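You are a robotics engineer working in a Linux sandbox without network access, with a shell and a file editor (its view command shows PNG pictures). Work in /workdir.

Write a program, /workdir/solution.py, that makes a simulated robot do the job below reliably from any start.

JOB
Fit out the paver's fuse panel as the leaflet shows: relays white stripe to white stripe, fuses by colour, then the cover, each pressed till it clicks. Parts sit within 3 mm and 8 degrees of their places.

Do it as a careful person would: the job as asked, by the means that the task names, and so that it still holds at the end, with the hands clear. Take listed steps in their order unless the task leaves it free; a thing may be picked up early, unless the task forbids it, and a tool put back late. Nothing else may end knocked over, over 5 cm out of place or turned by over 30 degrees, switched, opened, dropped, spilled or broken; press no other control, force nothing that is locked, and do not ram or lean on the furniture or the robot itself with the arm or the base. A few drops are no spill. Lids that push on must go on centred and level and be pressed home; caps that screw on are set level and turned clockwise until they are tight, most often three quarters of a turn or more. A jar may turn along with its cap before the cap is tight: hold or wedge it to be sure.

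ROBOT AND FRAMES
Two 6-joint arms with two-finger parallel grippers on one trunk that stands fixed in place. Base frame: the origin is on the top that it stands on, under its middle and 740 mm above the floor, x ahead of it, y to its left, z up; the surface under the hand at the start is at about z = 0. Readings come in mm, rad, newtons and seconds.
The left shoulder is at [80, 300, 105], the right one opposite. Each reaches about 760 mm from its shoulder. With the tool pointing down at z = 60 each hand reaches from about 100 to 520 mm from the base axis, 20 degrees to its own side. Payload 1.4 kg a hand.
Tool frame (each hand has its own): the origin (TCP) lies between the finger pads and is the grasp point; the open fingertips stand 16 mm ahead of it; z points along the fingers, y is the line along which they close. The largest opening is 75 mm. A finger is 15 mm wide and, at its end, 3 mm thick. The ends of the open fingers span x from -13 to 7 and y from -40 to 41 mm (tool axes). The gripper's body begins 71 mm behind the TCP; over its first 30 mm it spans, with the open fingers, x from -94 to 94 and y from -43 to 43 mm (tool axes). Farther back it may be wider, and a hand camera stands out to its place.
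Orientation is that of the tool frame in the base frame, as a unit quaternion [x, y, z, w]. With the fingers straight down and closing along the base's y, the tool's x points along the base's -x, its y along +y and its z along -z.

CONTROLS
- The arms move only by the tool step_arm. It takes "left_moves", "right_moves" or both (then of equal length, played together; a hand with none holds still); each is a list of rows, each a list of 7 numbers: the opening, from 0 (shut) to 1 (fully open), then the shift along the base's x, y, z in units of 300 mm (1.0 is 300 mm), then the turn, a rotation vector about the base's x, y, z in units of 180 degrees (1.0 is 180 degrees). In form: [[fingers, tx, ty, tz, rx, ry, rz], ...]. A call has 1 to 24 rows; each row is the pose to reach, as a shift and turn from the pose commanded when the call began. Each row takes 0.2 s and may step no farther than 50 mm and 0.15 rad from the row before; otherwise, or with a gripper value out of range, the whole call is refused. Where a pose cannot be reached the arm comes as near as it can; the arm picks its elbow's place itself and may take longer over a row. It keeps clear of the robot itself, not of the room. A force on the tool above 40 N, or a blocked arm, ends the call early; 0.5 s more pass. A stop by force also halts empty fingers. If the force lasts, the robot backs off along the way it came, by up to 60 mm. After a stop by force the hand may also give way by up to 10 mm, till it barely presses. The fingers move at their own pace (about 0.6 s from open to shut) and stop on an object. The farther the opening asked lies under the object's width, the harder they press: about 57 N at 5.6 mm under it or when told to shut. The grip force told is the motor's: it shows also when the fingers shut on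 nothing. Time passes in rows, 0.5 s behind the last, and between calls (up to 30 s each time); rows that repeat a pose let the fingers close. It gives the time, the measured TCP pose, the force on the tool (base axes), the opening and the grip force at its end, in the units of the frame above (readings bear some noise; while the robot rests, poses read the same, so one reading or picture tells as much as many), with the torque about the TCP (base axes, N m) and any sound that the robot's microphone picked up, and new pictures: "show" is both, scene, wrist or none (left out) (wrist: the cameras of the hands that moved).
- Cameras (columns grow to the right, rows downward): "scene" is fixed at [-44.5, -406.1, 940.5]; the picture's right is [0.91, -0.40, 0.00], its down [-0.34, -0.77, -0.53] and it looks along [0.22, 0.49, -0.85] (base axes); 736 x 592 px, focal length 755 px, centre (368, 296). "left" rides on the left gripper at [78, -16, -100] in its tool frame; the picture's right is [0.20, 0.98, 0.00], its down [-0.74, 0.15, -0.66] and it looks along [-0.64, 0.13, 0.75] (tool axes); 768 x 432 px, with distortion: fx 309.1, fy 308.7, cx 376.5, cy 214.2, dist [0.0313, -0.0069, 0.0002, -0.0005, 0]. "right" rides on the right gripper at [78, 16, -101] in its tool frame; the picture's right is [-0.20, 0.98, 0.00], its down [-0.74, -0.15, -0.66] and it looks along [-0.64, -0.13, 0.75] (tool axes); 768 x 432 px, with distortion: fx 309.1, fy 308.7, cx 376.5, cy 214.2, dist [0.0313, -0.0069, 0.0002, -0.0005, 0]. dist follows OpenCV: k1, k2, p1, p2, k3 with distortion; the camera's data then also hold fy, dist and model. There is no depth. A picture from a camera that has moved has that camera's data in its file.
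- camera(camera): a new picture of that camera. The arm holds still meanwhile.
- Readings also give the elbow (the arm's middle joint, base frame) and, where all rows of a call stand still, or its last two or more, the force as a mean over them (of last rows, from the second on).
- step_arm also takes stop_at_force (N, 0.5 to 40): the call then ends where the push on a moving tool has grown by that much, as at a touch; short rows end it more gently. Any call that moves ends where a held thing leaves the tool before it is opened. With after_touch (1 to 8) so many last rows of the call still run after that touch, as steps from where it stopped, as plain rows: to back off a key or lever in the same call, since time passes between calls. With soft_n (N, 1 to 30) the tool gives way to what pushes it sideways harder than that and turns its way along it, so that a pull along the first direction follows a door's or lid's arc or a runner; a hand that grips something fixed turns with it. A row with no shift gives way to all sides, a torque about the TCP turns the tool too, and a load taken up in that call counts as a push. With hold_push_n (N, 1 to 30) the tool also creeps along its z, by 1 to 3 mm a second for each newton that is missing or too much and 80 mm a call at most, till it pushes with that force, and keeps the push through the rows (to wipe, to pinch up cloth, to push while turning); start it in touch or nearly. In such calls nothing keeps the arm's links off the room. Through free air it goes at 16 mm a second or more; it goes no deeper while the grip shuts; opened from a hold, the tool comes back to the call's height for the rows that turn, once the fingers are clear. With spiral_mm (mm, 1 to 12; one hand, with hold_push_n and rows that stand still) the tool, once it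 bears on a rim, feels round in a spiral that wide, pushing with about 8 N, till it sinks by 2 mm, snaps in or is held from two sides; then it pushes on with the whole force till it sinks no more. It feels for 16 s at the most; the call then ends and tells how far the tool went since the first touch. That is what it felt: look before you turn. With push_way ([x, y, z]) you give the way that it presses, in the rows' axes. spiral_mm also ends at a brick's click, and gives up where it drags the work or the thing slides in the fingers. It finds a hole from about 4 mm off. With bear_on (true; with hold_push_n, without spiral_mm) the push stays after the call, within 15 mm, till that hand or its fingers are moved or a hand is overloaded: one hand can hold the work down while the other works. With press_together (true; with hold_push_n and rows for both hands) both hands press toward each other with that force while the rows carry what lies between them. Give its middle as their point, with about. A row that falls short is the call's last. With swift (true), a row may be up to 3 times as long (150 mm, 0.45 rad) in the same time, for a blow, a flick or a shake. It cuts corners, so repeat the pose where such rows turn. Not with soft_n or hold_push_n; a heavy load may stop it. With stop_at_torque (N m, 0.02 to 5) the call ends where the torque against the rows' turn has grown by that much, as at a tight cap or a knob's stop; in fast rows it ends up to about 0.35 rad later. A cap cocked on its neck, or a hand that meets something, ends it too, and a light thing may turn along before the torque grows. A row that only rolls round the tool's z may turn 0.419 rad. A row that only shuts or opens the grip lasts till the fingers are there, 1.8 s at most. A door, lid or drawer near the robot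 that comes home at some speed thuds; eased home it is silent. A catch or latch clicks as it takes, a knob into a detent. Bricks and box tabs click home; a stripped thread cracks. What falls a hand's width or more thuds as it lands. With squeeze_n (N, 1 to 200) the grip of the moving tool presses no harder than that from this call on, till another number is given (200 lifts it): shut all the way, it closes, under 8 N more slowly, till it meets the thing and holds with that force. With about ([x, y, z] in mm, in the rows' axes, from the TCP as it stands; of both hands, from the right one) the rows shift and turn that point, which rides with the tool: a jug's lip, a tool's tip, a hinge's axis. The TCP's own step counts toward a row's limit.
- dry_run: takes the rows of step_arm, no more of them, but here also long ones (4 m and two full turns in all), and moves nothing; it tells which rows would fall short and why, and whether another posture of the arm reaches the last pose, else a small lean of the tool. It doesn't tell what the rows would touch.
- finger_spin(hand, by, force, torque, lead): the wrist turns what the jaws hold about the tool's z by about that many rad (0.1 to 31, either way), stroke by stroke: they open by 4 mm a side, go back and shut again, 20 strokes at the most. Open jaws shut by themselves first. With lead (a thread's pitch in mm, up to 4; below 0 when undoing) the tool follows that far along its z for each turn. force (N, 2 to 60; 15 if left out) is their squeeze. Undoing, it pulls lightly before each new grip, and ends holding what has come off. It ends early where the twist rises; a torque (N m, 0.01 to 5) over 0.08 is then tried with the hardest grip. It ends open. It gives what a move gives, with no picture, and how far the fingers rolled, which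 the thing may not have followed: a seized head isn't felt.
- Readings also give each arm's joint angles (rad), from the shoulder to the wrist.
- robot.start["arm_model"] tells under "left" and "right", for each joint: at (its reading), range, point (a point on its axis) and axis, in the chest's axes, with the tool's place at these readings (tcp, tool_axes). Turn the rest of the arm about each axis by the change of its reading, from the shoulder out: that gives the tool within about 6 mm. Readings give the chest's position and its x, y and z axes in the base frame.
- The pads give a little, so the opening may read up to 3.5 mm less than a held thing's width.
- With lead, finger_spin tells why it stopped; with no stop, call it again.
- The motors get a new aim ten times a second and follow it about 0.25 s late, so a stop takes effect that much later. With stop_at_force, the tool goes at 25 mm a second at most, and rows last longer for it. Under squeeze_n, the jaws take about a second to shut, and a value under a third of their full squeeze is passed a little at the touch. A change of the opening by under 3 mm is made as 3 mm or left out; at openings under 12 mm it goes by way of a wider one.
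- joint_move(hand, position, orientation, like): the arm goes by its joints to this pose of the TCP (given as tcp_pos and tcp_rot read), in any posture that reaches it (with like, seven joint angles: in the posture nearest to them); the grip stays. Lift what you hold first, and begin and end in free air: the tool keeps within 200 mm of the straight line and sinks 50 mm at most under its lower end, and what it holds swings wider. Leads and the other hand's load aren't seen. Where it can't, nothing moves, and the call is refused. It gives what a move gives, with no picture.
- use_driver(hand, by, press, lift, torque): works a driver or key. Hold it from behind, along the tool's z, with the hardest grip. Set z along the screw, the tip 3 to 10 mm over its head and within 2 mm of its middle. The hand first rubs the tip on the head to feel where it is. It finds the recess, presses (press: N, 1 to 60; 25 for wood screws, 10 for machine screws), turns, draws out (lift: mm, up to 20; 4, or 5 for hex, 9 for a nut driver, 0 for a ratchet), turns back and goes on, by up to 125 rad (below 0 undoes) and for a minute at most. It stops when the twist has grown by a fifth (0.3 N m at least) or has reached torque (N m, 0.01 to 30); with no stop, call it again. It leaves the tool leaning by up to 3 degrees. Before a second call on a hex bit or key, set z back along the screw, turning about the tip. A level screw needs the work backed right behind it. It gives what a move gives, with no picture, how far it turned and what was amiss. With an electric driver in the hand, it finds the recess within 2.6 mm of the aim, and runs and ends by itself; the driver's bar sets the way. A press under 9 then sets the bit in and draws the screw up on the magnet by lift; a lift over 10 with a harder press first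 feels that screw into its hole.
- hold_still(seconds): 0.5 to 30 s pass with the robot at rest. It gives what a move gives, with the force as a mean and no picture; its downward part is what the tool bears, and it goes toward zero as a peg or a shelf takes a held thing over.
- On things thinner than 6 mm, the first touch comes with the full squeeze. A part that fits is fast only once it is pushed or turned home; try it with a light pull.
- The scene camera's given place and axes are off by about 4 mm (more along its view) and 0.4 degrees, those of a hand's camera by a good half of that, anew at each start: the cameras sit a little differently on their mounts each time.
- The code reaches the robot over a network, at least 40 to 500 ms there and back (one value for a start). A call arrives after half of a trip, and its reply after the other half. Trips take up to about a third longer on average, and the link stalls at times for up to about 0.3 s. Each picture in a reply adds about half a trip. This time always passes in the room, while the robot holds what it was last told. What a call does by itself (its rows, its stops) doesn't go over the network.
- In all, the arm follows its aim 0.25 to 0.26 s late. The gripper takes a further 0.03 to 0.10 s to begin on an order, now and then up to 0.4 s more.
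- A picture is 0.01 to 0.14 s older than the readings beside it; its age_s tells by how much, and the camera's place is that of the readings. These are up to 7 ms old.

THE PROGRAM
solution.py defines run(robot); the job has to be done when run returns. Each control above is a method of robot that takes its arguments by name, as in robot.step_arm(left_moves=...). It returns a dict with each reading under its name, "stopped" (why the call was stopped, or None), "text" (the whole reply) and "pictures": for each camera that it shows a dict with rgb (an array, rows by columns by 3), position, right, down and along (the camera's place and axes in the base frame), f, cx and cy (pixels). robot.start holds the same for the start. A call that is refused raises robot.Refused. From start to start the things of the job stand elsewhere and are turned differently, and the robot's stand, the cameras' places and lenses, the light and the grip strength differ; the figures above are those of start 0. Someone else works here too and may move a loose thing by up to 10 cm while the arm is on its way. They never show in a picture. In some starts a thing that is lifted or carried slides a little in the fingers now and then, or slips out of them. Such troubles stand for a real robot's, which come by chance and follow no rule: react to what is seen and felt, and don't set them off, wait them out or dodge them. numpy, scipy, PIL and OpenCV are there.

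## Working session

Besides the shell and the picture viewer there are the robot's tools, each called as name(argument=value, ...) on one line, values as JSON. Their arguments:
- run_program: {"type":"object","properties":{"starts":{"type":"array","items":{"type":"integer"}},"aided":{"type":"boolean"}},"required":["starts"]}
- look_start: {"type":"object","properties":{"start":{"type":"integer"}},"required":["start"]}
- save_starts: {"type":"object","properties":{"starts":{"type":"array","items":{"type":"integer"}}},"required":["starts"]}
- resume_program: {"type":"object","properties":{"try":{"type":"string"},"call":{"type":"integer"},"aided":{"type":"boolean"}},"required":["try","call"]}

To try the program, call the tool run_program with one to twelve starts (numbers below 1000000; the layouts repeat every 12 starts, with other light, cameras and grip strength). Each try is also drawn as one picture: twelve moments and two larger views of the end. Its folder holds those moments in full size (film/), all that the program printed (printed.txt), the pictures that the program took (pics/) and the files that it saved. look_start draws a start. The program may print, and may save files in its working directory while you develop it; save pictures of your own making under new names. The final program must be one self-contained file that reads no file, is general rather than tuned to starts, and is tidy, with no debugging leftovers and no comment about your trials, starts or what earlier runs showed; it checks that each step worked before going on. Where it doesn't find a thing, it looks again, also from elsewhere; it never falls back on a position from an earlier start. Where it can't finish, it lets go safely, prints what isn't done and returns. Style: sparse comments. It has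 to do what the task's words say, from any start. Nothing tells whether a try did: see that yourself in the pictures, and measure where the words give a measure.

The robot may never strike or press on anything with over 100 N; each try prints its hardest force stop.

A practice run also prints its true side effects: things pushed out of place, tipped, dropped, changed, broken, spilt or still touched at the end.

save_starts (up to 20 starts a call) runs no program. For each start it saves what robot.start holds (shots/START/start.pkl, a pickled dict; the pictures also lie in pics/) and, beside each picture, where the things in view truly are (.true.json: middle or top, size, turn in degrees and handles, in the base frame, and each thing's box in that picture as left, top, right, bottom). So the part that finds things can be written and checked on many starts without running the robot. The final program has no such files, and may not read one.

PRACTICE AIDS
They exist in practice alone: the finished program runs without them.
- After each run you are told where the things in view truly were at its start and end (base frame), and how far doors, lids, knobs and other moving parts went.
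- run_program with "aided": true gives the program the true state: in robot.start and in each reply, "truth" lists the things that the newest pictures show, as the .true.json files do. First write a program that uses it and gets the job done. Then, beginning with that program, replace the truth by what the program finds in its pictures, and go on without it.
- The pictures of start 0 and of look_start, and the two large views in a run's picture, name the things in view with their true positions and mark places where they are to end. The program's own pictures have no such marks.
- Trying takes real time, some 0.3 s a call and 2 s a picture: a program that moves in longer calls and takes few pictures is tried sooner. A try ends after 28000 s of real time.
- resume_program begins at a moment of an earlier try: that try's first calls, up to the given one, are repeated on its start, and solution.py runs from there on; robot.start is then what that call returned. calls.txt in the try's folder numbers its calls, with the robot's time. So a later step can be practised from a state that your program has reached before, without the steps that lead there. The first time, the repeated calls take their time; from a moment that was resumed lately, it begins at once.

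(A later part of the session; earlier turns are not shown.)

View /workdir/v/a.png

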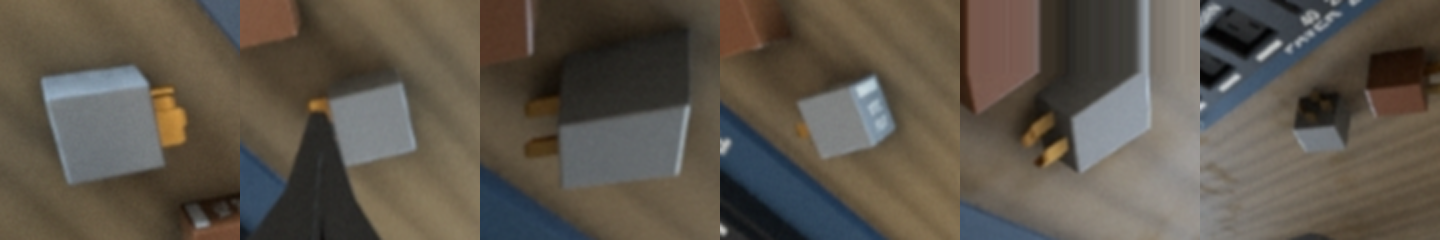

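```bash
cd /workdir; ls; wc -l src/*.py
```

```text
build.py
dev_tail.py
exp
pics
runs
shots
solution.py
src
start0
v
  154 src/a_geom.py
  176 src/b_panel.py
  255 src/c_arm.py
  109 src/d_room.py
  190 src/e_fit.py
   83 src/f_parts.py
  194 src/g_bench.py
  136 src/h_find.py
 1297 total
```

```bash
cd /workdir; cat src/a_geom.py src/b_panel.py src/c_arm.py
```

```text
"""Fit out the paver's fuse panel: relays, fuses, cover."""
import functools
import itertools
import math

import cv2
import numpy as np
from scipy.spatial.transform import Rotation

norm = np.linalg.norm
UP = np.array([0., 0., 1.])


# ---------------------------------------------------------------- geometry

def rotation(vector):
    return cv2.Rodrigues(np.array(vector, float))[0]


def rotvec(R):
    return Rotation.from_matrix(R).as_rotvec()


def cos_sin(deg):
    return math.cos(math.radians(deg)), math.sin(math.radians(deg))


def rx(deg):
    c, s = cos_sin(deg)
    return np.array([[1, 0, 0], [0, c, -s], [0, s, c]])


def ry(deg):
    c, s = cos_sin(deg)
    return np.array([[c, 0, s], [0, 1, 0], [-s, 0, c]])


def rz(deg):
    c, s = cos_sin(deg)
    return np.array([[c, -s, 0], [s, c, 0], [0, 0, 1]])


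def wrap(deg):
    return (deg + 180) % 360 - 180


def frame(R=None, p=(0, 0, 0)):
    T = np.eye(4)
    if R is not None:
        T[:3, :3] = R
    T[:3, 3] = p
    return T


def shift(x=0., y=0., z=0.):
    return frame(None, (x, y, z))


def inv(T):
    return frame(T[:3, :3].T, -T[:3, :3].T @ T[:3, 3])


def apply(T, points):
    return np.asarray(points, float) @ T[:3, :3].T + T[:3, 3]


def nudged(T, step):
    """T moved by step[:3] and turned about its own origin by step[3:], in base axes."""
    return frame(rotation(step[3:]) @ T[:3, :3], T[:3, 3] + step[:3])


def gap(A, B):
    """The step that takes B to A."""
    return np.r_[A[:3, 3] - B[:3, 3], rotvec(A[:3, :3] @ B[:3, :3].T)]


def unit(v):
    return v / np.maximum(norm(v, axis=-1, keepdims=True), 1e-9)


def heading(v):
    return math.degrees(math.atan2(v[1], v[0]))


def angle(a, b):
    return float(np.degrees(np.arccos(np.clip(unit(a) @ unit(b), -1, 1))))


def tool(p, yaw=0., pitch=0., roll=0.):
    """Fingers down, camera looking along yaw; pitch swings the fingers that way."""
    return frame(rz(yaw) @ ry(-pitch) @ rx(roll) @ np.diag([-1., 1., -1.]), p)


def corners(lo, hi):
    return np.array(list(itertools.product(*zip(lo, hi))), float)


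# ---------------------------------------------------------------- pictures

class View:
    """A picture with its lens and the best estimate of its camera's pose."""

    def __init__(self, picture):
        self.rgb = np.ascontiguousarray(picture['rgb'], np.uint8)
        self.size = np.array(self.rgb.shape[1::-1])
        self.f = np.array([picture['f'], picture.get('fy', picture['f'])], float)
        self.c = np.array([picture['cx'], picture['cy']], float)
        self.dist = np.array(picture.get('dist', np.zeros(5)), float)
        axes = np.array([picture['right'], picture['down'], picture['along']], float).T
        self.read = frame(Rotation.from_matrix(axes).as_matrix(), picture['position'])
        self.pose = self.read
        self.blind = np.zeros(self.rgb.shape[:2], np.uint8)

    def project(self, points, pose=None):
        X = apply(inv(self.pose if pose is None else pose), points)
        z = np.maximum(X[..., 2], 5.)
        x, y = X[..., 0] / z, X[..., 1] / z
        k1, k2, p1, p2, k3 = self.dist
        r = np.minimum(x * x + y * y, 3.)
        g = 1 + r * (k1 + r * (k2 + r * k3))
        u = x * g + 2 * p1 * x * y + p2 * (r + 2 * x * x)
        v = y * g + 2 * p2 * x * y + p1 * (r + 2 * y * y)
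        return np.stack([u, v], -1) * self.f + self.c

    def rays(self, pixels):
        K = np.array([[self.f[0], 0, self.c[0]], [0, self.f[1], self.c[1]], [0, 0, 1]])
        xy = cv2.undistortPoints(np.array(pixels, float).reshape(-1, 1, 2), K, self.dist)[:, 0]
        return unit(np.c_[xy, np.ones(len(xy))] @ self.pose[:3, :3].T)

    def on_level(self, pixels, z):
        rays, eye = self.rays(pixels), self.pose[:3, 3]
        return eye + rays * ((z - eye[2]) / np.minimum(rays[:, 2], -1e-3))[:, None]

    def sample(self, pixels, image=None, border=0):
        image, shape = self.rgb if image is None else image, np.shape(pixels)[:-1]
        count = math.prod(shape)
        rows = np.zeros((count // 256 + 1, 256, 2), np.float32)
        rows.reshape(-1, 2)[:count] = np.reshape(pixels, (-1, 2))
        out = cv2.remap(image, rows, None, cv2.INTER_LINEAR, borderValue=(border,) * 4)
        return out.reshape(-1, *image.shape[2:])[:count].reshape(shape + image.shape[2:]).astype(np.float32)

    def sees(self, pixels):
        return self.sample(pixels, self.blind, 255) == 0

    def hide(self, points, grow):
        """Marks the outline of a convex body as blind."""
        hull = cv2.convexHull(self.project(points).round().astype(np.int32))
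        cv2.fillConvexPoly(self.blind, hull, 255)
        cv2.polylines(self.blind, [hull], True, 255, 2 * grow)


def grid(xs, ys, z):
    X, Y = np.meshgrid(xs, ys, indexing='ij')
    return np.stack([X, Y, np.full(X.shape, float(z))], -1)


# ---------------------------------------------------------------- the panel
# Panel frame: on the table under the block's middle, x towards the colour tags, y towards the relays.

BLOCK_TOP = 36.
SLOT_Y = -15. - 19. * np.arange(6)
SOCKET_Y = 99. - 40. * np.arange(3)
SLOT_COLOURS = ('orange', 'yellow', 'green', 'blue', 'green', 'red')
SOCKET_COLOURS = ('grey', 'brown', 'grey')
HUES = dict(red=357., orange=22., yellow=51., green=135., blue=222.)

# Printed marks: middle, half sizes and inked area. Tags, numbers, stripes, names, plate lettering.
MARKS = np.array(
    [(20.5, y, BLOCK_TOP, 3., 5., 51.) for y in SLOT_Y]
    + [(-20.5, y + d, BLOCK_TOP, 3.5, 5.5, a)
       for y, d, a in zip(SLOT_Y, (-.2, -.1, -.15, .1, -.15, 0.), (49, 50, 53, 55, 55, 56))]
    + [(-20.3, y, BLOCK_TOP, 2., 10.5, 80.) for y in SOCKET_Y]
    + [(21.15, 98.85, BLOCK_TOP, 3.2, 9., 80.), (21.1, 58.95, BLOCK_TOP, 2.6, 12., 94.),
       (21.1, 18.7, BLOCK_TOP, 3.2, 12., 108.)]
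    + [(-41.75, 17.95, BLOCK_TOP - 26., 4.5, 21., 255.), (-41.95, -25.3, BLOCK_TOP - 26., 4.5, 13., 131.)])


def hue_sat(rgb):
    hsv = cv2.cvtColor(np.asarray(rgb, np.float32).reshape(-1, 1, 3) / 255, cv2.COLOR_RGB2HSV)
    hsv = hsv.reshape(np.shape(rgb))
    return hsv[..., 0], hsv[..., 1]


def hue_gap(a, b):
    return np.abs(wrap(a - b))


def bright_spots(view, where, xs, ys):
    """Small bright patches at the block's height: places in the frame `where`, and colours."""
    pixels = view.project(apply(where, grid(xs, ys, BLOCK_TOP)))
    image = view.sample(pixels)
    value = cv2.GaussianBlur(image.max(2), (0, 0), 1.)
    value[~view.sees(pixels)] = 255
    ground = cv2.morphologyEx(value, cv2.MORPH_OPEN, np.ones((13, 13)))
    peak = cv2.dilate(value, np.ones((7, 7)))
    mask = (value - ground > np.maximum(.22 * ground, 16)) & (value > (ground + peak) / 2 - 6)
    count, labels, stats, middles = cv2.connectedComponentsWithStats(
        cv2.morphologyEx(mask.astype(np.uint8), cv2.MORPH_CLOSE, np.ones((3, 3))))
    places, colours = [], []
    for k in range(1, count):
        x, y, w, h, area = stats[k]
        if 20 < area < 260 and max(w, h) < 34:
            places.append((xs[0] + middles[k, 1], ys[0] + middles[k, 0]))
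            colours.append(image[y:y + h, x:x + w][labels[y:y + h, x:x + w] == k].mean(0))
    return np.array(places).reshape(-1, 2), np.array(colours).reshape(-1, 3)


def match_marks(places, colours, guess, gate):
    """Pairs of mark and spot under a map of the marks onto the spots."""
    hue, sat = hue_sat(colours)
    far = norm(guess[:, None] - places[None], axis=2)
    for k, name in enumerate(SLOT_COLOURS):
        far[k, (hue_gap(hue, HUES[name]) > 24) | (sat < .3)] = 1e3
    far[6:, sat > .45] = 1e3
    return [(k, j) for k, j in enumerate(far.argmin(1)) if far[k, j] < gate]


def grow_match(places, colours, pairs):
    model = np.c_[MARKS[:18, :2], np.ones(18)]
    for gate in (5., 4.5, 4.):
        k, j = np.array(pairs).T
        a, b = model[k, 0] + 1j * model[k, 1], places[j] @ [1, 1j]
        scale = np.vdot(a - a.mean(), b - b.mean()) / max(np.vdot(a - a.mean(), a - a.mean()).real, 1e-9)
        z = (model[:, 0] + 1j * model[:, 1] - a.mean()) * (scale if len(k) > 1 else 1) + b.mean()
        guess = np.c_[z.real, z.imag]
        if len(k) > 5 and np.ptp(model[k, 0]) > 30 and np.ptp(model[k, 1]) > 50:
            guess = model @ np.linalg.lstsq(model[k], places[j], rcond=None)[0]
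        pairs = match_marks(places, colours, guess, gate)
        if len(pairs) < 2:
            break
    return pairs


def solve_camera(view, points, pixels, noise, prior, spread):
    """The camera's pose that best explains known points, and what they tell of it."""
    pose = view.pose
    hold = np.diag(1 / np.square(spread))
    for _ in range(8):
        now = view.project(points, pose)
        J = np.stack([(view.project(points, nudged(pose, 1e-4 * e)) - now) / 1e-4 for e in np.eye(6)], -1)
        miss = norm(pixels - now, axis=1)
        scale = np.maximum(2 * noise, 2 * np.median(miss))
        weight = 1 / noise ** 2 / (1 + (miss / scale) ** 2) ** 2
        info = np.einsum('n,nai,naj->ij', weight, J, J)
        pull = np.einsum('n,nai,na->i', weight, J, pixels - now)
        pose = nudged(pose, np.linalg.solve(info + hold, pull + hold @ gap(prior, pose)))
    return pose, info, norm(pixels - view.project(points, pose), axis=1)


def find_panel(view, stand):
    """Searches a whole picture for the panel; its pose as this picture has it, or None."""
    places, colours = bright_spots(view, stand, np.arange(130., 680.), np.arange(-480., 480.))
    if len(places) < 8:
        return None
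    hue, sat = hue_sat(colours)
    tags = [np.flatnonzero((hue_gap(hue, HUES[c]) < 24) & (sat > .3)) for c in SLOT_COLOURS]
    best = []
    for a, b in itertools.combinations(range(6), 2):
        for i, j in itertools.product(tags[a], tags[b]):
            if .8 < norm(places[i] - places[j]) / (19. * (b - a)) < 1.25:
                best = max(best, grow_match(places, colours, [(a, i), (b, j)]), key=len)
    if len(best) < 9 or sum(k < 6 for k, _ in best) < 3:
        return None
    k, j = np.array(best).T
    a, b = MARKS[k, :2] @ [1, 1j], places[j] @ [1, 1j]
    turn = np.exp(1j * np.angle(np.vdot(a - a.mean(), b - b.mean())))
    origin = b.mean() - turn * a.mean()
    return stand @ frame(rz(np.angle(turn, deg=True)), (origin.real, origin.imag, 0))


def measure_mark(view, k, margin):
    x, y, z, hx, hy, inked = MARKS[k]
    step = .33
    xs, ys = np.arange(-hx - margin, hx + margin + .01, step), np.arange(-hy - margin, hy + margin + .01, step)
    for _ in range(4):
        patch = grid(x + xs - xs.mean(), y + ys - ys.mean(), z)
        pixels = view.project(patch)
        image = view.sample(pixels)
        if k < 6:
            value = image @ np.float32([.2, .5, .3]) + .5 * np.ptp(image, axis=2)
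        else:
            value = image.mean(2) if k < 18 else image[..., 0]
        rim = np.r_[value[0], value[-1], value[:, 0], value[:, -1]]
        ground, top = np.median(rim), np.percentile(value, 92)
        if top - ground < 16 or not view.sees(pixels[::3, ::3]).all():
            return None
        weight = np.clip((value - ground) / (top - ground) - .3, 0, .5)
        x, y = np.tensordot(weight, patch[..., :2], 2) / weight.sum()
    area = (weight > .2).sum() * step ** 2
    if np.percentile(np.abs(rim - ground), 97) > .42 * (top - ground) or not .72 < area / inked < 1.4:
        return None
    return view.project((x, y, z))


def match_panel(view, reach):
    """Marks and their pixels, for a view that may be off by up to `reach`."""
    places, colours = bright_spots(view, np.eye(4), np.arange(-35. - reach, 35. + reach),
                                   np.arange(-130. - reach, 125. + reach))
    best, score = [], 0.
    for k, j in itertools.product(range(18), range(len(places))):
        off = places[j] - MARKS[k, :2]
        if norm(off) < reach:
            pairs = match_marks(places, colours, MARKS[:18, :2] + off, 3.5)
            if len(pairs) >= max(3, len(best) - 3):
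                pairs = grow_match(places, colours, pairs)
                if len(pairs) - norm(off) / reach > score:
                    best, score = pairs, len(pairs) - norm(off) / reach
    k, j = np.array(best, int).reshape(-1, 2).T
    return k, view.project(np.c_[places[j], np.full(len(j), BLOCK_TOP)])


def sight_panel(view, usable, reach):
    """The camera's pose as the panel's marks give it, with its information matrix, or None."""
    prior, spread = view.pose, np.repeat([4 * reach, reach / 60], 3)
    try:
        if reach > 2.5:
            k, pixels = match_panel(view, reach + 3)
            if len(k) < 5:
                return None
            view.pose = solve_camera(view, MARKS[k, :3], pixels, np.full(len(k), .8), prior, spread)[0]
        for margin in (2.2, 1.8):
            found = {k: measure_mark(view, k, margin) for k in np.flatnonzero(usable)}
            k = np.array([k for k in found if found[k] is not None], int)
            if len(k) < 6:
                return None
            view.pose, info, miss = solve_camera(view, MARKS[k, :3], np.array([found[i] for i in k]),
                                                 np.where(k < 18, .15, .25), prior, spread)
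        return (view.pose, info) if (miss < .6).sum() >= max(6, .7 * len(k)) else None
    finally:
        view.pose = prior


# ---------------------------------------------------------------- the arms
# Joint angles are in degrees. Poses are true poses in the panel's frame unless they are called read.

JOINTS = [0, 1, 3, 4, 5, 6]
WRIST = np.array([-44., 0., -166.3])
FOREARM = np.array([-60., 0., 245.])
BACKLASH = np.array([.2, .08, .02, .06, .11, .08])
PLAY = np.array([[.55, .95, .9, 1.1, 1., .9], [.55, 1.1, 1.2, 1.25, 1.05, .9]])
STIFFNESS = np.array([80., 80., 80., 10., 10., 10.]) * np.radians(1)

# What sets the true arm apart from its readings: joint zeros, sag, base and camera mount.
ZERO, SAG, BASE, MOUNT = slice(0, 6), slice(6, 12), slice(12, 18), slice(18, 24)
FAULTS = np.r_[np.zeros(6), 0, .04, .03, .4, .65, 0, np.zeros(12)]
FAULT_SPREAD = np.r_[.5, .7, .9, 3, 2.5, 3.5, .001, .03, .06, .08, .1, .001,
                     30, 30, 8, .012, .016, .08, 2.5, 2.5, 2.5, .004, .004, .004]


def chain(q, side):
    """The tool's read pose, and the places and axes of the joints."""
    R1 = rz(-side * q[0])
    R2, R3, R4 = R1 @ ry(q[1]), R1 @ ry(q[1] + q[2]), R1 @ ry(q[1] + q[2] + q[3])
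    R6 = R4 @ rx(side * (90 - q[4])) @ rz(-side * q[5])
    foot = np.array([60., 300. * side, 105.])
    shoulder = foot + 20 * R1[:, 0]
    elbow = shoulder + 264 * R2[:, 2]
    knuckle = elbow + R3 @ FOREARM
    wrist = knuckle + 74 * R4[:, 2]
    axes = [-side * UP, R1[:, 1], R1[:, 1], R1[:, 1], -side * R4[:, 0], -side * R6[:, 2]]
    return frame(R6, wrist - R6 @ WRIST), np.array([foot, shoulder, elbow, knuckle, wrist, wrist]), np.array(axes)


def joints_for(T, side):
    """The inverse of chain, with the elbow up, or None."""
    wrist = apply(T, WRIST) - (60., 300. * side, 105.)
    swing = heading(wrist)
    R = rz(-swing) @ T[:3, :3]
    lean = heading((R[2, 2], R[0, 2]))
    roll = math.degrees(math.asin(min(1., max(-1., R[1, 2]))))
    spin = heading((rx(roll) @ ry(-lean) @ R)[:, 0])
    c, s = cos_sin(lean)
    out, up = math.hypot(wrist[0], wrist[1]) - 20 - 74 * s, wrist[2] - 74 * c
    length = math.hypot(FOREARM[0], FOREARM[2])
    bend = (out ** 2 + up ** 2 - 264 ** 2 - length ** 2) / (2 * 264 * length)
    if abs(bend) > .97:
        return None
    q1 = heading((up, out)) - heading((264 + length * bend, length * math.sqrt(1 - bend ** 2)))
    q2 = math.degrees(math.acos(bend)) - heading(FOREARM[[2, 0]])
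    return np.array([-side * swing, q1, q2, wrap(lean - q1 - q2), 90 + side * roll, -side * spin])


def jacobian(places, axes, point):
    return np.vstack([np.cross(axes, point - places).T, axes.T])


def gravity_torque(q, side):
    T, places, axes = chain(q, side)
    links = np.array([places[1:3].mean(0), places[2:4].mean(0), places[4], apply(T, (-44, 0, -100))])
    weight = 9.81e-3 * np.array([1.47, .98, .87, .9]) * (np.arange(6)[:, None] <= [1, 2, 3, 5])
    lever = weight @ links - weight.sum(1)[:, None] * places
    return axes[:, 1] * lever[:, 0] - axes[:, 0] * lever[:, 1]


def hand_pieces(width):
    """The two fingers and their rail as convex bodies in the tool's frame."""
    outline = [(5, 0, 16), (-8, 0, 16), (5, 3, 16), (-8, 3, 16), (5, 2, -53), (-72, 2, -53), (5, 23, -53),
               (-72, 23, -53), (5, 2, -66), (-80, 2, -66), (5, 23, -66), (-80, 23, -66)]
    finger = np.array(outline, float) + (0, width / 2, 0)
    return finger, finger * (1, -1, 1), corners((-90, -62, -90), (-2, 62, -63))


class Arm:
    """One arm: its calibration, and moves that allow for the play in its soft joints."""

    def __init__(self, robot, name):
        self.robot, self.name, self.side = robot, name, 1 if name == 'left' else -1
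        self.limits = np.degrees(np.array(robot.start['arm_model'][name]['range'])[JOINTS])
        self.stand = np.eye(4)
        self.faults, self.doubt = FAULTS.copy(), np.diag(FAULT_SPREAD ** 2)
        self.sightings = []
        self.opening = 1.
        self.aim = None
        self.heard, self.load = [], None
        self.take(robot.start)
        self.mount = inv(self.read) @ View(robot.start['pictures'][name]).read
        self.start = self.aim = self.q
        self.home = joints_for(frame(rz(65 * self.side), (60, 300 * self.side, 0)) @ tool((190, 0, 220), 0, 17), self.side)
        self.play = PLAY.copy()
        self.lost = True

    def take(self, reply):
        self.reply = dict(reply, pictures=dict(reply.get('pictures') or {}))
        self.heard.append(str(reply.get('heard') or ''))
        self.read = frame(Rotation.from_quat(reply[self.name + '_tcp_rot']).as_matrix(), reply[self.name + '_tcp_pos'])
        self.q = np.degrees(np.array(reply[self.name + '_joint angles'])[JOINTS])
        solved = joints_for(self.read, self.side)
        if solved is not None and np.abs(solved - self.q).max() < .5:
            self.q = (self.q + solved) / 2
        if self.aim is not None:
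            self.q -= BACKLASH * np.tanh((self.aim - self.q) / .23)
        self.width = reply[self.name + '_width']
        return reply

    def base(self):
        foot = self.stand @ shift(60., 300. * self.side)
        return nudged(foot, self.faults[BASE]) @ shift(-60., -300. * self.side)

    def slack(self, q):
        return self.faults[ZERO] + self.faults[SAG] * gravity_torque(q, self.side)

    def pose(self, q=None):
        q = self.q if q is None else q
        return self.base() @ chain(q + self.slack(q), self.side)[0]

    def eye(self):
        return nudged(self.mount, self.faults[MOUNT])

    def solve(self, T, margin=3.):
        """The joint readings that put the tool at T, or None."""
        true = joints_for(inv(self.base()) @ T, self.side)
        if true is None:
            return None
        q = true - self.slack(true - self.slack(true))
        return q if (q > self.limits[:, 0] + margin).all() and (q < self.limits[:, 1] - margin).all() else None

    def predict(self, q):
        """The camera's pose, and how it changes with each fault."""
        base, (T, places, axes) = self.base(), chain(q + self.slack(q), self.side)
        camera = base @ T @ self.eye()
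        J = jacobian(apply(base, places), axes @ base[:3, :3].T, camera[:3, 3]) * np.radians(1)
        whole = np.eye(6)
        whole[:3, 3:] = np.cross(np.eye(3), camera[:3, 3] - apply(base, (60., 300. * self.side, 0))).T
        mount = np.kron(np.eye(2), (base @ T)[:3, :3])
        return camera, np.hstack([J, J * gravity_torque(q, self.side), whole, mount])

    def calibrate(self):
        hold = np.diag(FAULT_SPREAD ** -2.)
        for _ in range(3):
            H, g = hold.copy(), hold @ (FAULTS - self.faults)
            for view in self.sightings:
                camera, F = self.predict(view.q)
                miss = gap(view.sighted, camera)
                weight = view.weight / (1 + miss @ view.weight @ miss / 40 * (len(self.sightings) > 4))
                H += F.T @ weight @ F
                g += F.T @ weight @ miss
            self.faults += np.linalg.solve(H, g)
        self.doubt = np.linalg.inv(H)

    def reset(self):
        """Makes the commanded pose known again; only in free air."""
        T = chain(self.q, self.side)[0]
        self.aim = self.q
        self.take(self.robot.joint_move(
            hand=self.name, position=T[:3, 3].tolist(), orientation=Rotation.from_matrix(T[:3, :3]).as_quat().tolist(),
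            like=np.insert(np.radians(self.q), 2, 0.).tolist()))
        self.lost = False

    def send(self, aims, hold=1, show=None, **options):
        """Commands a run of joint angles; returns False where it was stopped."""
        rows, last = [], self.aim
        for aim in aims:
            aim = np.clip(aim, self.limits[:, 0] + .3, self.limits[:, 1] - .3)
            for count in itertools.count(1):
                part = np.linspace(last, aim, count + 1)
                poses = [chain(a, self.side)[0] for a in part]
                steps = np.array([gap(b, a) for a, b in zip(poses, poses[1:])])
                if norm(steps[:, :3], axis=1).max() < 48 and norm(steps[:, 3:], axis=1).max() < .145:
                    break
            rows += list(part[1:])
            last = aim
        rows += [last] * hold
        while rows:
            start = chain(self.aim, self.side)[0]
            steps = [gap(chain(a, self.side)[0], start) for a in rows[:24]]
            count = next((k for k, s in enumerate(steps) if norm(s[3:]) > 2.8), len(steps))
            moves = [[self.opening, *map(float, s[:3] / 300), *map(float, s[3:] / np.pi)] for s in steps[:count]]
            self.aim, rows = rows[count - 1], rows[count:]
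            if show and not rows:
                options['show'] = show
            if self.take(self.robot.step_arm(**{self.name + '_moves': moves}, **options))['stopped']:
                self.aim, self.lost = self.q, True
                return False
        return True

    def lead(self, path, insist=False):
        """Aims that drag each joint along a path through its play."""
        aims, last, offset = [], self.q, self.aim - self.q
        for q in path:
            moves = np.abs(q - last) > .06
            up, down = self.play[0], -self.play[1]
            if insist:
                up, down = np.maximum(up, offset), np.minimum(down, offset)
            offset = np.where(moves, np.where(q > last, up, down), offset)
            last = np.where(moves, q, last)
            aims.append(last + offset)
        return aims

    def jacobian(self, point):
        base, (_, places, axes) = self.base(), chain(self.q + self.slack(self.q), self.side)
        return jacobian(apply(base, places), axes @ base[:3, :3].T, point) * np.radians(1)

    def settle(self, T, tip=(0, 0, 16), within=.7, tries=6):
        """Works a point of the tool onto its place, mostly with the finer joints of the wrist."""
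        weight = np.array([1, 1, .5, 50, 50, 50])
        for attempt in range(tries + 1):
            now = self.pose()
            miss = gap(T @ shift(*tip), now @ shift(*tip)) * weight
            if norm(miss[:3]) < within and norm(miss[3:]) < 1.2 or attempt == tries:
                return norm(miss[:3])
            J = self.jacobian(apply(now, tip)) * weight[:, None]
            free = (np.abs(np.linalg.lstsq(J, miss, rcond=None)[0]) > .25) | (np.arange(6) > 2)
            step, before = np.zeros(6), self.q
            step[free] = np.linalg.lstsq(J[:, free], miss, rcond=None)[0]
            if not self.send(self.lead([self.q + step], True)):
                return np.inf
            offset, moved = self.aim - self.q, np.abs(self.q - before) > .2
            for way, seen in zip(self.play, (offset, -offset)):
                way += .3 * (moved & (np.abs(seen - way) < .4 * way)) * (seen - way)

    def line(self, T, pace, turn=5.):
        """Joint angles along a straight line to T, or None."""
        start = self.pose()
        step = gap(T, start)
        count = math.ceil(max(norm(step[:3]) / pace, np.degrees(norm(step[3:])) / turn, 1))
        path = [self.solve(nudged(start, step * k / count), 0.) for k in range(1, count + 1)]
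        return None if any(q is None for q in path) else path

    def slide(self, T, pace=15., **options):
        path = self.line(T, pace)
        return path is not None and self.send(self.lead(path), **options)

    def grip(self, width, hold=4, **options):
        self.opening = float(np.clip(width / 75., 0, 1))
        return self.send([], hold, **options)

    def push(self, T, tip, force, **options):
        """Bears down with a point of the tool, on the vertical through its place at T."""
        T = shift(0, 0, apply(self.pose(), tip)[2] - apply(T, tip)[2]) @ T
        give = -force * 1e-3 * self.jacobian(apply(T, tip))[2] / np.radians(1) / STIFFNESS
        aim = self.solve(T, -9.) + give + np.tanh(give / .3) * self.play.mean(0)
        return self.send(np.linspace(self.aim, aim, 3)[1:], **options)

    def blinkered(self, picture, width, grow):
        view = View(picture)
        view.arm, view.q, view.pose = self, self.q, self.eye()
        for piece in hand_pieces(width):
            view.hide(piece, grow)
        view.pose = self.pose() @ self.eye()
        return view

    def view(self):
        """The picture of the last reply, or a new one."""
        picture = self.reply['pictures'].pop(self.name, None)
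        return self.blinkered(picture or self.robot.camera(camera=self.name)['pictures'][self.name], self.width, 2)
```

```bash
cd /workdir; cat src/d_room.py src/g_bench.py
```

```text
# ---------------------------------------------------------------- keeping clear

def box(T, lo, hi, radius=0.):
    lo, hi = np.array(lo, float), np.array(hi, float)
    return inv(T @ shift(*(lo + hi) / 2)), (hi - lo) / 2, radius


def rod(a, b, radius):
    along = unit(b - a)
    across = unit(np.cross(along, (.6, .7, .39)))
    return box(frame(np.c_[across, np.cross(along, across), along], a), (0, 0, 0), (0, 0, norm(b - a)), radius)


def pierces(a, b, half):
    """Whether the lines from a to b pass through a box round the origin."""
    way = b - a
    way = np.where(np.abs(way) < 1e-6, 1e-6, way)
    middle, spread = -a / way, half / np.abs(way)
    return np.maximum((middle - spread).max(-1), 0) < np.minimum((middle + spread).min(-1), 1)


class Room:
    """Obstacles as boxes with rounded edges."""

    def __init__(self, boxes):
        self.boxes = list(boxes)
        self.T, self.half, self.radius = (np.array(column) for column in zip(*self.boxes))

    def local(self, points):
        return points @ self.T[:, :3, :3].transpose(0, 2, 1) + self.T[:, None, :3, 3]

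    def distances(self, points):
        """From each box to each point; below zero inside."""
        out = np.abs(self.local(points)) - self.half[:, None]
        x, y, z = out[..., 0], out[..., 1], out[..., 2]
        outside = np.sqrt(np.maximum(x, 0) ** 2 + np.maximum(y, 0) ** 2 + np.maximum(z, 0) ** 2)
        return outside + np.minimum(np.maximum(np.maximum(x, y), z), 0) - self.radius[:, None]

    def gaps(self, arm, q, width, load=None):
        """How near the arm and its load come to each box."""
        T, places, _ = chain(q + arm.slack(q), arm.side)
        balls = hand_balls(round(width), arm.side)
        if load is not None:
            balls = np.vstack([balls, load])
        links = np.vstack([np.linspace(places[2], places[3], 6), (places[3] + places[4]) / 2])
        points = apply(arm.base(), np.vstack([apply(T, balls[:, :3]), links]))
        return (self.distances(points) - np.r_[balls[:, 3], np.full(7, 48.)]).min(1)

    def hides(self, eye, points):
        half = (self.half + self.radius[:, None])[:, None]
        return pierces(self.local(eye[None]), self.local(points), half).any(0)


@functools.lru_cache(None)
def hand_balls(width, side):
    """Balls that outline a hand in its tool's frame: middles and radii."""
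    balls = []
    for z in (16, 10, 3, -6, -18, -32, -46, -62):
        back, thick = -9 - .92 * (16 - z), min(3 + .28 * (16 - z), 23)
        balls += [(x, s * (width / 2 + y), z, 0) for x in np.linspace(back, 6, 3 + (16 - z) // 14)
                  for y in (0, thick) for s in (1, -1)]
    balls += [(x, y, -84, 18) for x in (-78, -44, -11) for y in (-46, -15, 15, 46)]
    balls += [(x, -16 * side * x / 78, -100, r) for x, r in ((25, 14), (50, 14), (78, 22))]
    balls += [(-44, 0, z, 38) for z in (-125, -150, -175)]
    return np.array(balls)


def arm_boxes(arm):
    T, places, _ = chain(arm.q, arm.side)
    joints = apply(arm.base(), np.vstack([places[1:5], apply(T, (-44, 0, -80))]))
    return [rod(a, b, 45.) for a, b in zip(joints, joints[1:])] + [box(arm.pose(), (-94, -62, -120), (98, 62, 16))]


def robot_boxes(stand):
    boxes = [box(stand, (0, 0, -50), (0, 0, 40), 52.), box(stand, (-150, -8, 0), (0, 8, 900), 22.)]
    for y in (300, -300):
        boxes += [box(stand, (60, y, 0), (60, y, 100), 46.), box(stand, (20, y - 102, -5), (100, y + 102, 4))]
    return boxes


def route(arm, goal, room, margin):
    """Joint angles that lead to the goal clear of the room, or None."""
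    lever = np.array([8., 8., 6., 5., 5., 3.])
    width = arm.width if arm.load is not None else max(arm.width, 75 * arm.opening)
    ends = [room.gaps(arm, q, width, arm.load) for q in (arm.q, goal)]
    margin = np.minimum(margin, np.minimum(*ends) - 1.5)

    def leg(a, b):
        path = np.linspace(a, b, math.ceil(norm((b - a) * lever) / 30) + 2)[1:]
        order = np.argsort((np.arange(len(path)) * .618 + .5) % 1)
        return list(path) if all((room.gaps(arm, path[k], width, arm.load) > margin).all() for k in order) else None

    lifts = sorted(itertools.product((0, 6, 14, 28, 45), (0, 8, 18, 35)), key=sum)
    detours = [np.array([0, -a, -b, (a + b) / 2, 0, 0]) for a, b in lifts]
    for detour in detours + list(np.random.default_rng(0).normal(0, 22, (80, 6))):
        for shares in ((.5,), (.05, .95)):
            stops = [np.clip(arm.q + share * (goal - arm.q) + detour, arm.limits[:, 0] + 3, arm.limits[:, 1] - 3)
                     for share in shares]
            path = []
            for a, b in zip([arm.q] + stops, stops + [goal]):
                part = leg(a, b)
                if part is None:
                    break
                path += part
            else:
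                return path
    return None


# ---------------------------------------------------------------- looking round

ORIGIN = np.eye(4)
TABLE = box(ORIGIN, (-3000, -3000, -500), (3000, 3000, 0))
PANEL = [box(ORIGIN, (-55, -165, -9), (55, 165, 10)), box(ORIGIN, (-29.5, -126.5, 0), (29.5, 126.5, 28)),
         box(ORIGIN, (-26, -122.5, 0), (26, 122.5, BLOCK_TOP)), box(ORIGIN, (-7, -144, 0), (7, 144, 31))]
BACK_OF_BENCH = box(ORIGIN, (275, -1500, 0), (1500, 1500, 215))
UNSEEN = [box(ORIGIN, (-3000, -3000, 0), (3000, 3000, 45)), box(shift(55) @ frame(ry(25)), (0, -420, -50), (300, 260, 310))]


class Trouble(Exception):
    """A step did not work out; it may be tried again."""


class Bench:
    """What is known of the work place, and the ways to learn more."""

    def __init__(self, robot):
        self.robot = robot
        self.arms = [Arm(robot, 'left'), Arm(robot, 'right')]
        self.stand = np.eye(4)
        self.fixtures, self.unseen = [], list(UNSEEN)
        self.parts, self.views = [], []
        self.rng = np.random.default_rng(1)

    def boxes(self, without=None):
        loose = [b for part in self.parts if part is not without for b in part.boxes()]
        return [TABLE, *PANEL, BACK_OF_BENCH, *self.fixtures, *self.unseen, *robot_boxes(self.stand), *loose]

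    def other(self, arm):
        return self.arms[arm is self.arms[0]]

    def room(self, arm, without=None):
        return Room(self.boxes(without) + arm_boxes(self.other(arm)))

    def travel(self, arm, q, margin=15., **options):
        if q is None:
            raise Trouble('out of reach')
        if q is not arm.home:
            self.park(self.other(arm))
        if arm.lost:
            arm.reset()
        path = route(arm, q, self.room(arm), margin) or route(arm, q, self.room(arm), margin / 3)
        if path is None:
            raise Trouble('no clear way')
        if not arm.send(arm.lead(path), **options):
            raise Trouble(f"stopped on the way: {arm.reply['stopped']}")

    def park(self, arm):
        if np.abs(arm.q - arm.home).max() > 5:
            self.travel(arm, arm.home, hold=0)

    def look(self, arm):
        """Takes a picture, and lets the panel in it improve the arm's calibration."""
        view = arm.view()
        view.screens = arm_boxes(self.other(arm))
        self.views.append(view)
        F = arm.predict(view.q)[1]
        F = F[:3] + np.cross(F[3:].T, -view.pose[:3, 3]).T
        reach = 2.5 * np.sqrt(np.trace(F @ arm.doubt @ F.T))
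        fitted = Room([TABLE] + [b for part in self.parts for b in part.boxes()])
        usable = view.sees(view.project(MARKS[:, :3])) & ~fitted.hides(view.pose[:3, 3], MARKS[:, :3])
        if reach > 25:
            panel = find_panel(view, self.stand)
            if panel is not None:
                view.pose, reach, usable = inv(panel) @ view.pose, 8., np.ones(len(MARKS), bool)
        sighting = sight_panel(view, usable, reach) if reach <= 25 and usable.sum() >= 8 else None
        if sighting is not None:
            say('sight', arm.name, 'reach', reach, gap(sighting[0] @ inv(arm.eye()), arm.pose(view.q)) * [1, 1, 1, 57, 57, 57])
            view.sighted, info = sighting
            view.weight = np.linalg.solve(np.eye(6) + info * np.repeat([.3, .0012], 3) ** 2, info)
            arm.sightings.append(view)
            arm.calibrate()
        view.pose = arm.predict(view.q)[0]
        note(pose=view.pose, q=view.q)
        return view

    def locate_panel(self):
        """Draws both hands in and finds the panel, which is the frame for all that follows."""
        views = [View(self.robot.start['pictures']['scene'])]
        for arm in self.arms:
            views.append(arm.view())
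            arm.reset()
            arm.opening = 0.
        for turn in (0, -30, -55, -10):
            for arm in self.arms:
                place = frame(rz(turn * arm.side), (60, 300 * arm.side, 0)) @ tool((200, 0, 200), 0, 12)
                arm.send(arm.lead([arm.solve(place)]), hold=2)
            for attempt in range(2):
                panel = next((T for T in (find_panel(view, self.stand) for view in views) if T is not None), None)
                if panel is not None:
                    self.stand = self.arms[0].stand = self.arms[1].stand = inv(panel)
                    return
                views = [arm.view() for arm in self.arms] if attempt == 0 else []
        raise Trouble('the panel is nowhere to be seen')

    def lookouts(self, arm, count, targets, distance, margin):
        """Safe joint angles that put one of the targets in the clear part of the hand's picture."""
        room, found = self.room(arm), []
        for _ in range(60 * count):
            target = targets[self.rng.integers(len(targets))]
            swing = heading(target - apply(arm.base(), (60, 300 * arm.side, 0)))
            yaw, pitch, roll, right, down, far = self.rng.uniform(
                (-115, -25, -25, -.6, -.5, distance[0]), (115, 35, 25, .6, -.25, distance[1]))
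            T = tool(target, swing + yaw, pitch, roll) @ shift(*-apply(arm.eye(), far * unit(np.array([right, down, 1]))))
            q = arm.solve(T, 6.)
            if q is not None and room.gaps(arm, q, 40).min() > margin:
                found.append(q)
                if len(found) == count:
                    break
        return found

    def cells(self):
        """Places on the table within reach of a hand."""
        cells = grid(np.arange(-500, 200, 25), np.arange(-600, 601, 25), 12).reshape(-1, 3)
        x, y, _ = apply(inv(self.stand), cells).T
        inside = (x > -40) & (np.abs(y) < 520) & (np.hypot(x - 60, np.abs(y) - 300) < 620)
        return cells[inside & (Room(robot_boxes(self.stand)).distances(cells).min(0) > 0)]

    def coverage(self, arm, qs, cells):
        """How well each cell shows from each set of joint angles."""
        view = arm.blinkered(self.robot.start['pictures'][arm.name], 0, 12)
        screens = Room(PANEL[:3] + robot_boxes(self.stand) + arm_boxes(self.other(arm)))
        for q in qs:
            view.pose = arm.pose(q) @ arm.eye()
            rays = view.pose[:3, 3] - cells
            shown = view.sees(view.project(cells)) & ~screens.hides(view.pose[:3, 3], cells)
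            yield shown * np.minimum(1, (350 / norm(rays, axis=1)) ** 2 * (unit(rays)[:, 2] / .7) ** 2)

    def explore(self, arm, cells, need):
        """Takes pictures till the arm is calibrated and the cells on its side have been seen."""
        self.park(self.other(arm))
        own = apply(inv(self.stand), cells)[:, 1] * arm.side > -40
        qs = self.lookouts(arm, 120, cells[own], (240, 380), 30) if own.any() else []
        if len(arm.sightings) < 9:
            qs += self.lookouts(arm, 80, MARKS[:18, :3], (200, 330), 30)
        shown = list(self.coverage(arm, qs, np.vstack([MARKS[:, :3], cells])))
        noise = np.diag(np.repeat([.5, .002], 3) ** 2)

        def gain(k):
            marks, table = shown[k][:len(MARKS)], shown[k][len(MARKS):]
            value = 15 * np.minimum(table, need)[own].sum() / max(own.sum(), 1)
            if len(arm.sightings) < 9 and (marks > .6).sum() >= 16:
                F = arm.predict(qs[k])[1]
                value += 1 + .3 * np.linalg.slogdet(np.linalg.solve(noise, F @ arm.doubt @ F.T + noise))[1]
                value += marks.sum() * (not arm.sightings)
            return value

        for _ in range(min(24, len(qs))):
            gains = np.array([gain(k) for k in range(len(qs))])
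            if gains.max() < .45:
                break
            k = int(np.argmax(gains * (1 - norm(np.array(qs) - arm.q, axis=1) / 500)))
            q, table = qs.pop(k), shown.pop(k)[len(MARKS):]
            if route(arm, q, self.room(arm), 25) is not None:
                self.travel(arm, q, 25, hold=3, show='wrist')
                self.look(arm)
                need -= np.minimum(table, need)

    def survey(self):
        cells = self.cells()
        need = np.full(len(cells), 2.)
        for arm in self.arms[::-1]:
            self.explore(arm, cells, need)
            if len(arm.sightings) < 5:
                raise Trouble('the panel shows too badly to calibrate the arms on')
        say('views', len(self.views), 'uncovered', int((need > 1).sum()), 'of', len(cells))
        true = np.array([arm.pose(arm.start)[:3, 3] for arm in self.arms])
        read = np.array([chain(arm.start, arm.side)[0][:3, 3] for arm in self.arms])
        R = rz(heading(true[0] - true[1]) - heading(read[0] - read[1]))
        self.stand = frame(R, (true.mean(0) - R @ read.mean(0)) * (1, 1, 0))
        for view in self.views:
            view.pose = view.arm.predict(view.q)[0]

    def close_up(self, point, others, without=None):
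        """A near picture of a point, from another side than the other views."""
        best = []
        for arm in self.arms:
            screens = Room(self.boxes(without)[1:5] + robot_boxes(self.stand))
            for q in self.lookouts(arm, 40, [point], (160, 260), 18):
                eye = (arm.pose(q) @ arm.eye())[:3, 3]
                if not screens.hides(eye, point[None] + 4 * UP)[0]:
                    apart = min([60.] + [angle(eye - point, view.pose[:3, 3] - point) for view in others])
                    busy = np.abs(self.other(arm).q - self.other(arm).home).max() > 5
                    value = (apart - norm(eye - point) / 4 - abs(angle(eye - point, UP) - 30) / 1.5
                             - norm(q - arm.q) / 12 - 20 * busy)
                    best.append((value, arm, q))
        if not best:
            raise Trouble('no place to look from')
        _, arm, q = max(best, key=lambda entry: entry[0])
        self.travel(arm, q, hold=3, show='wrist')
        return self.look(arm)
```

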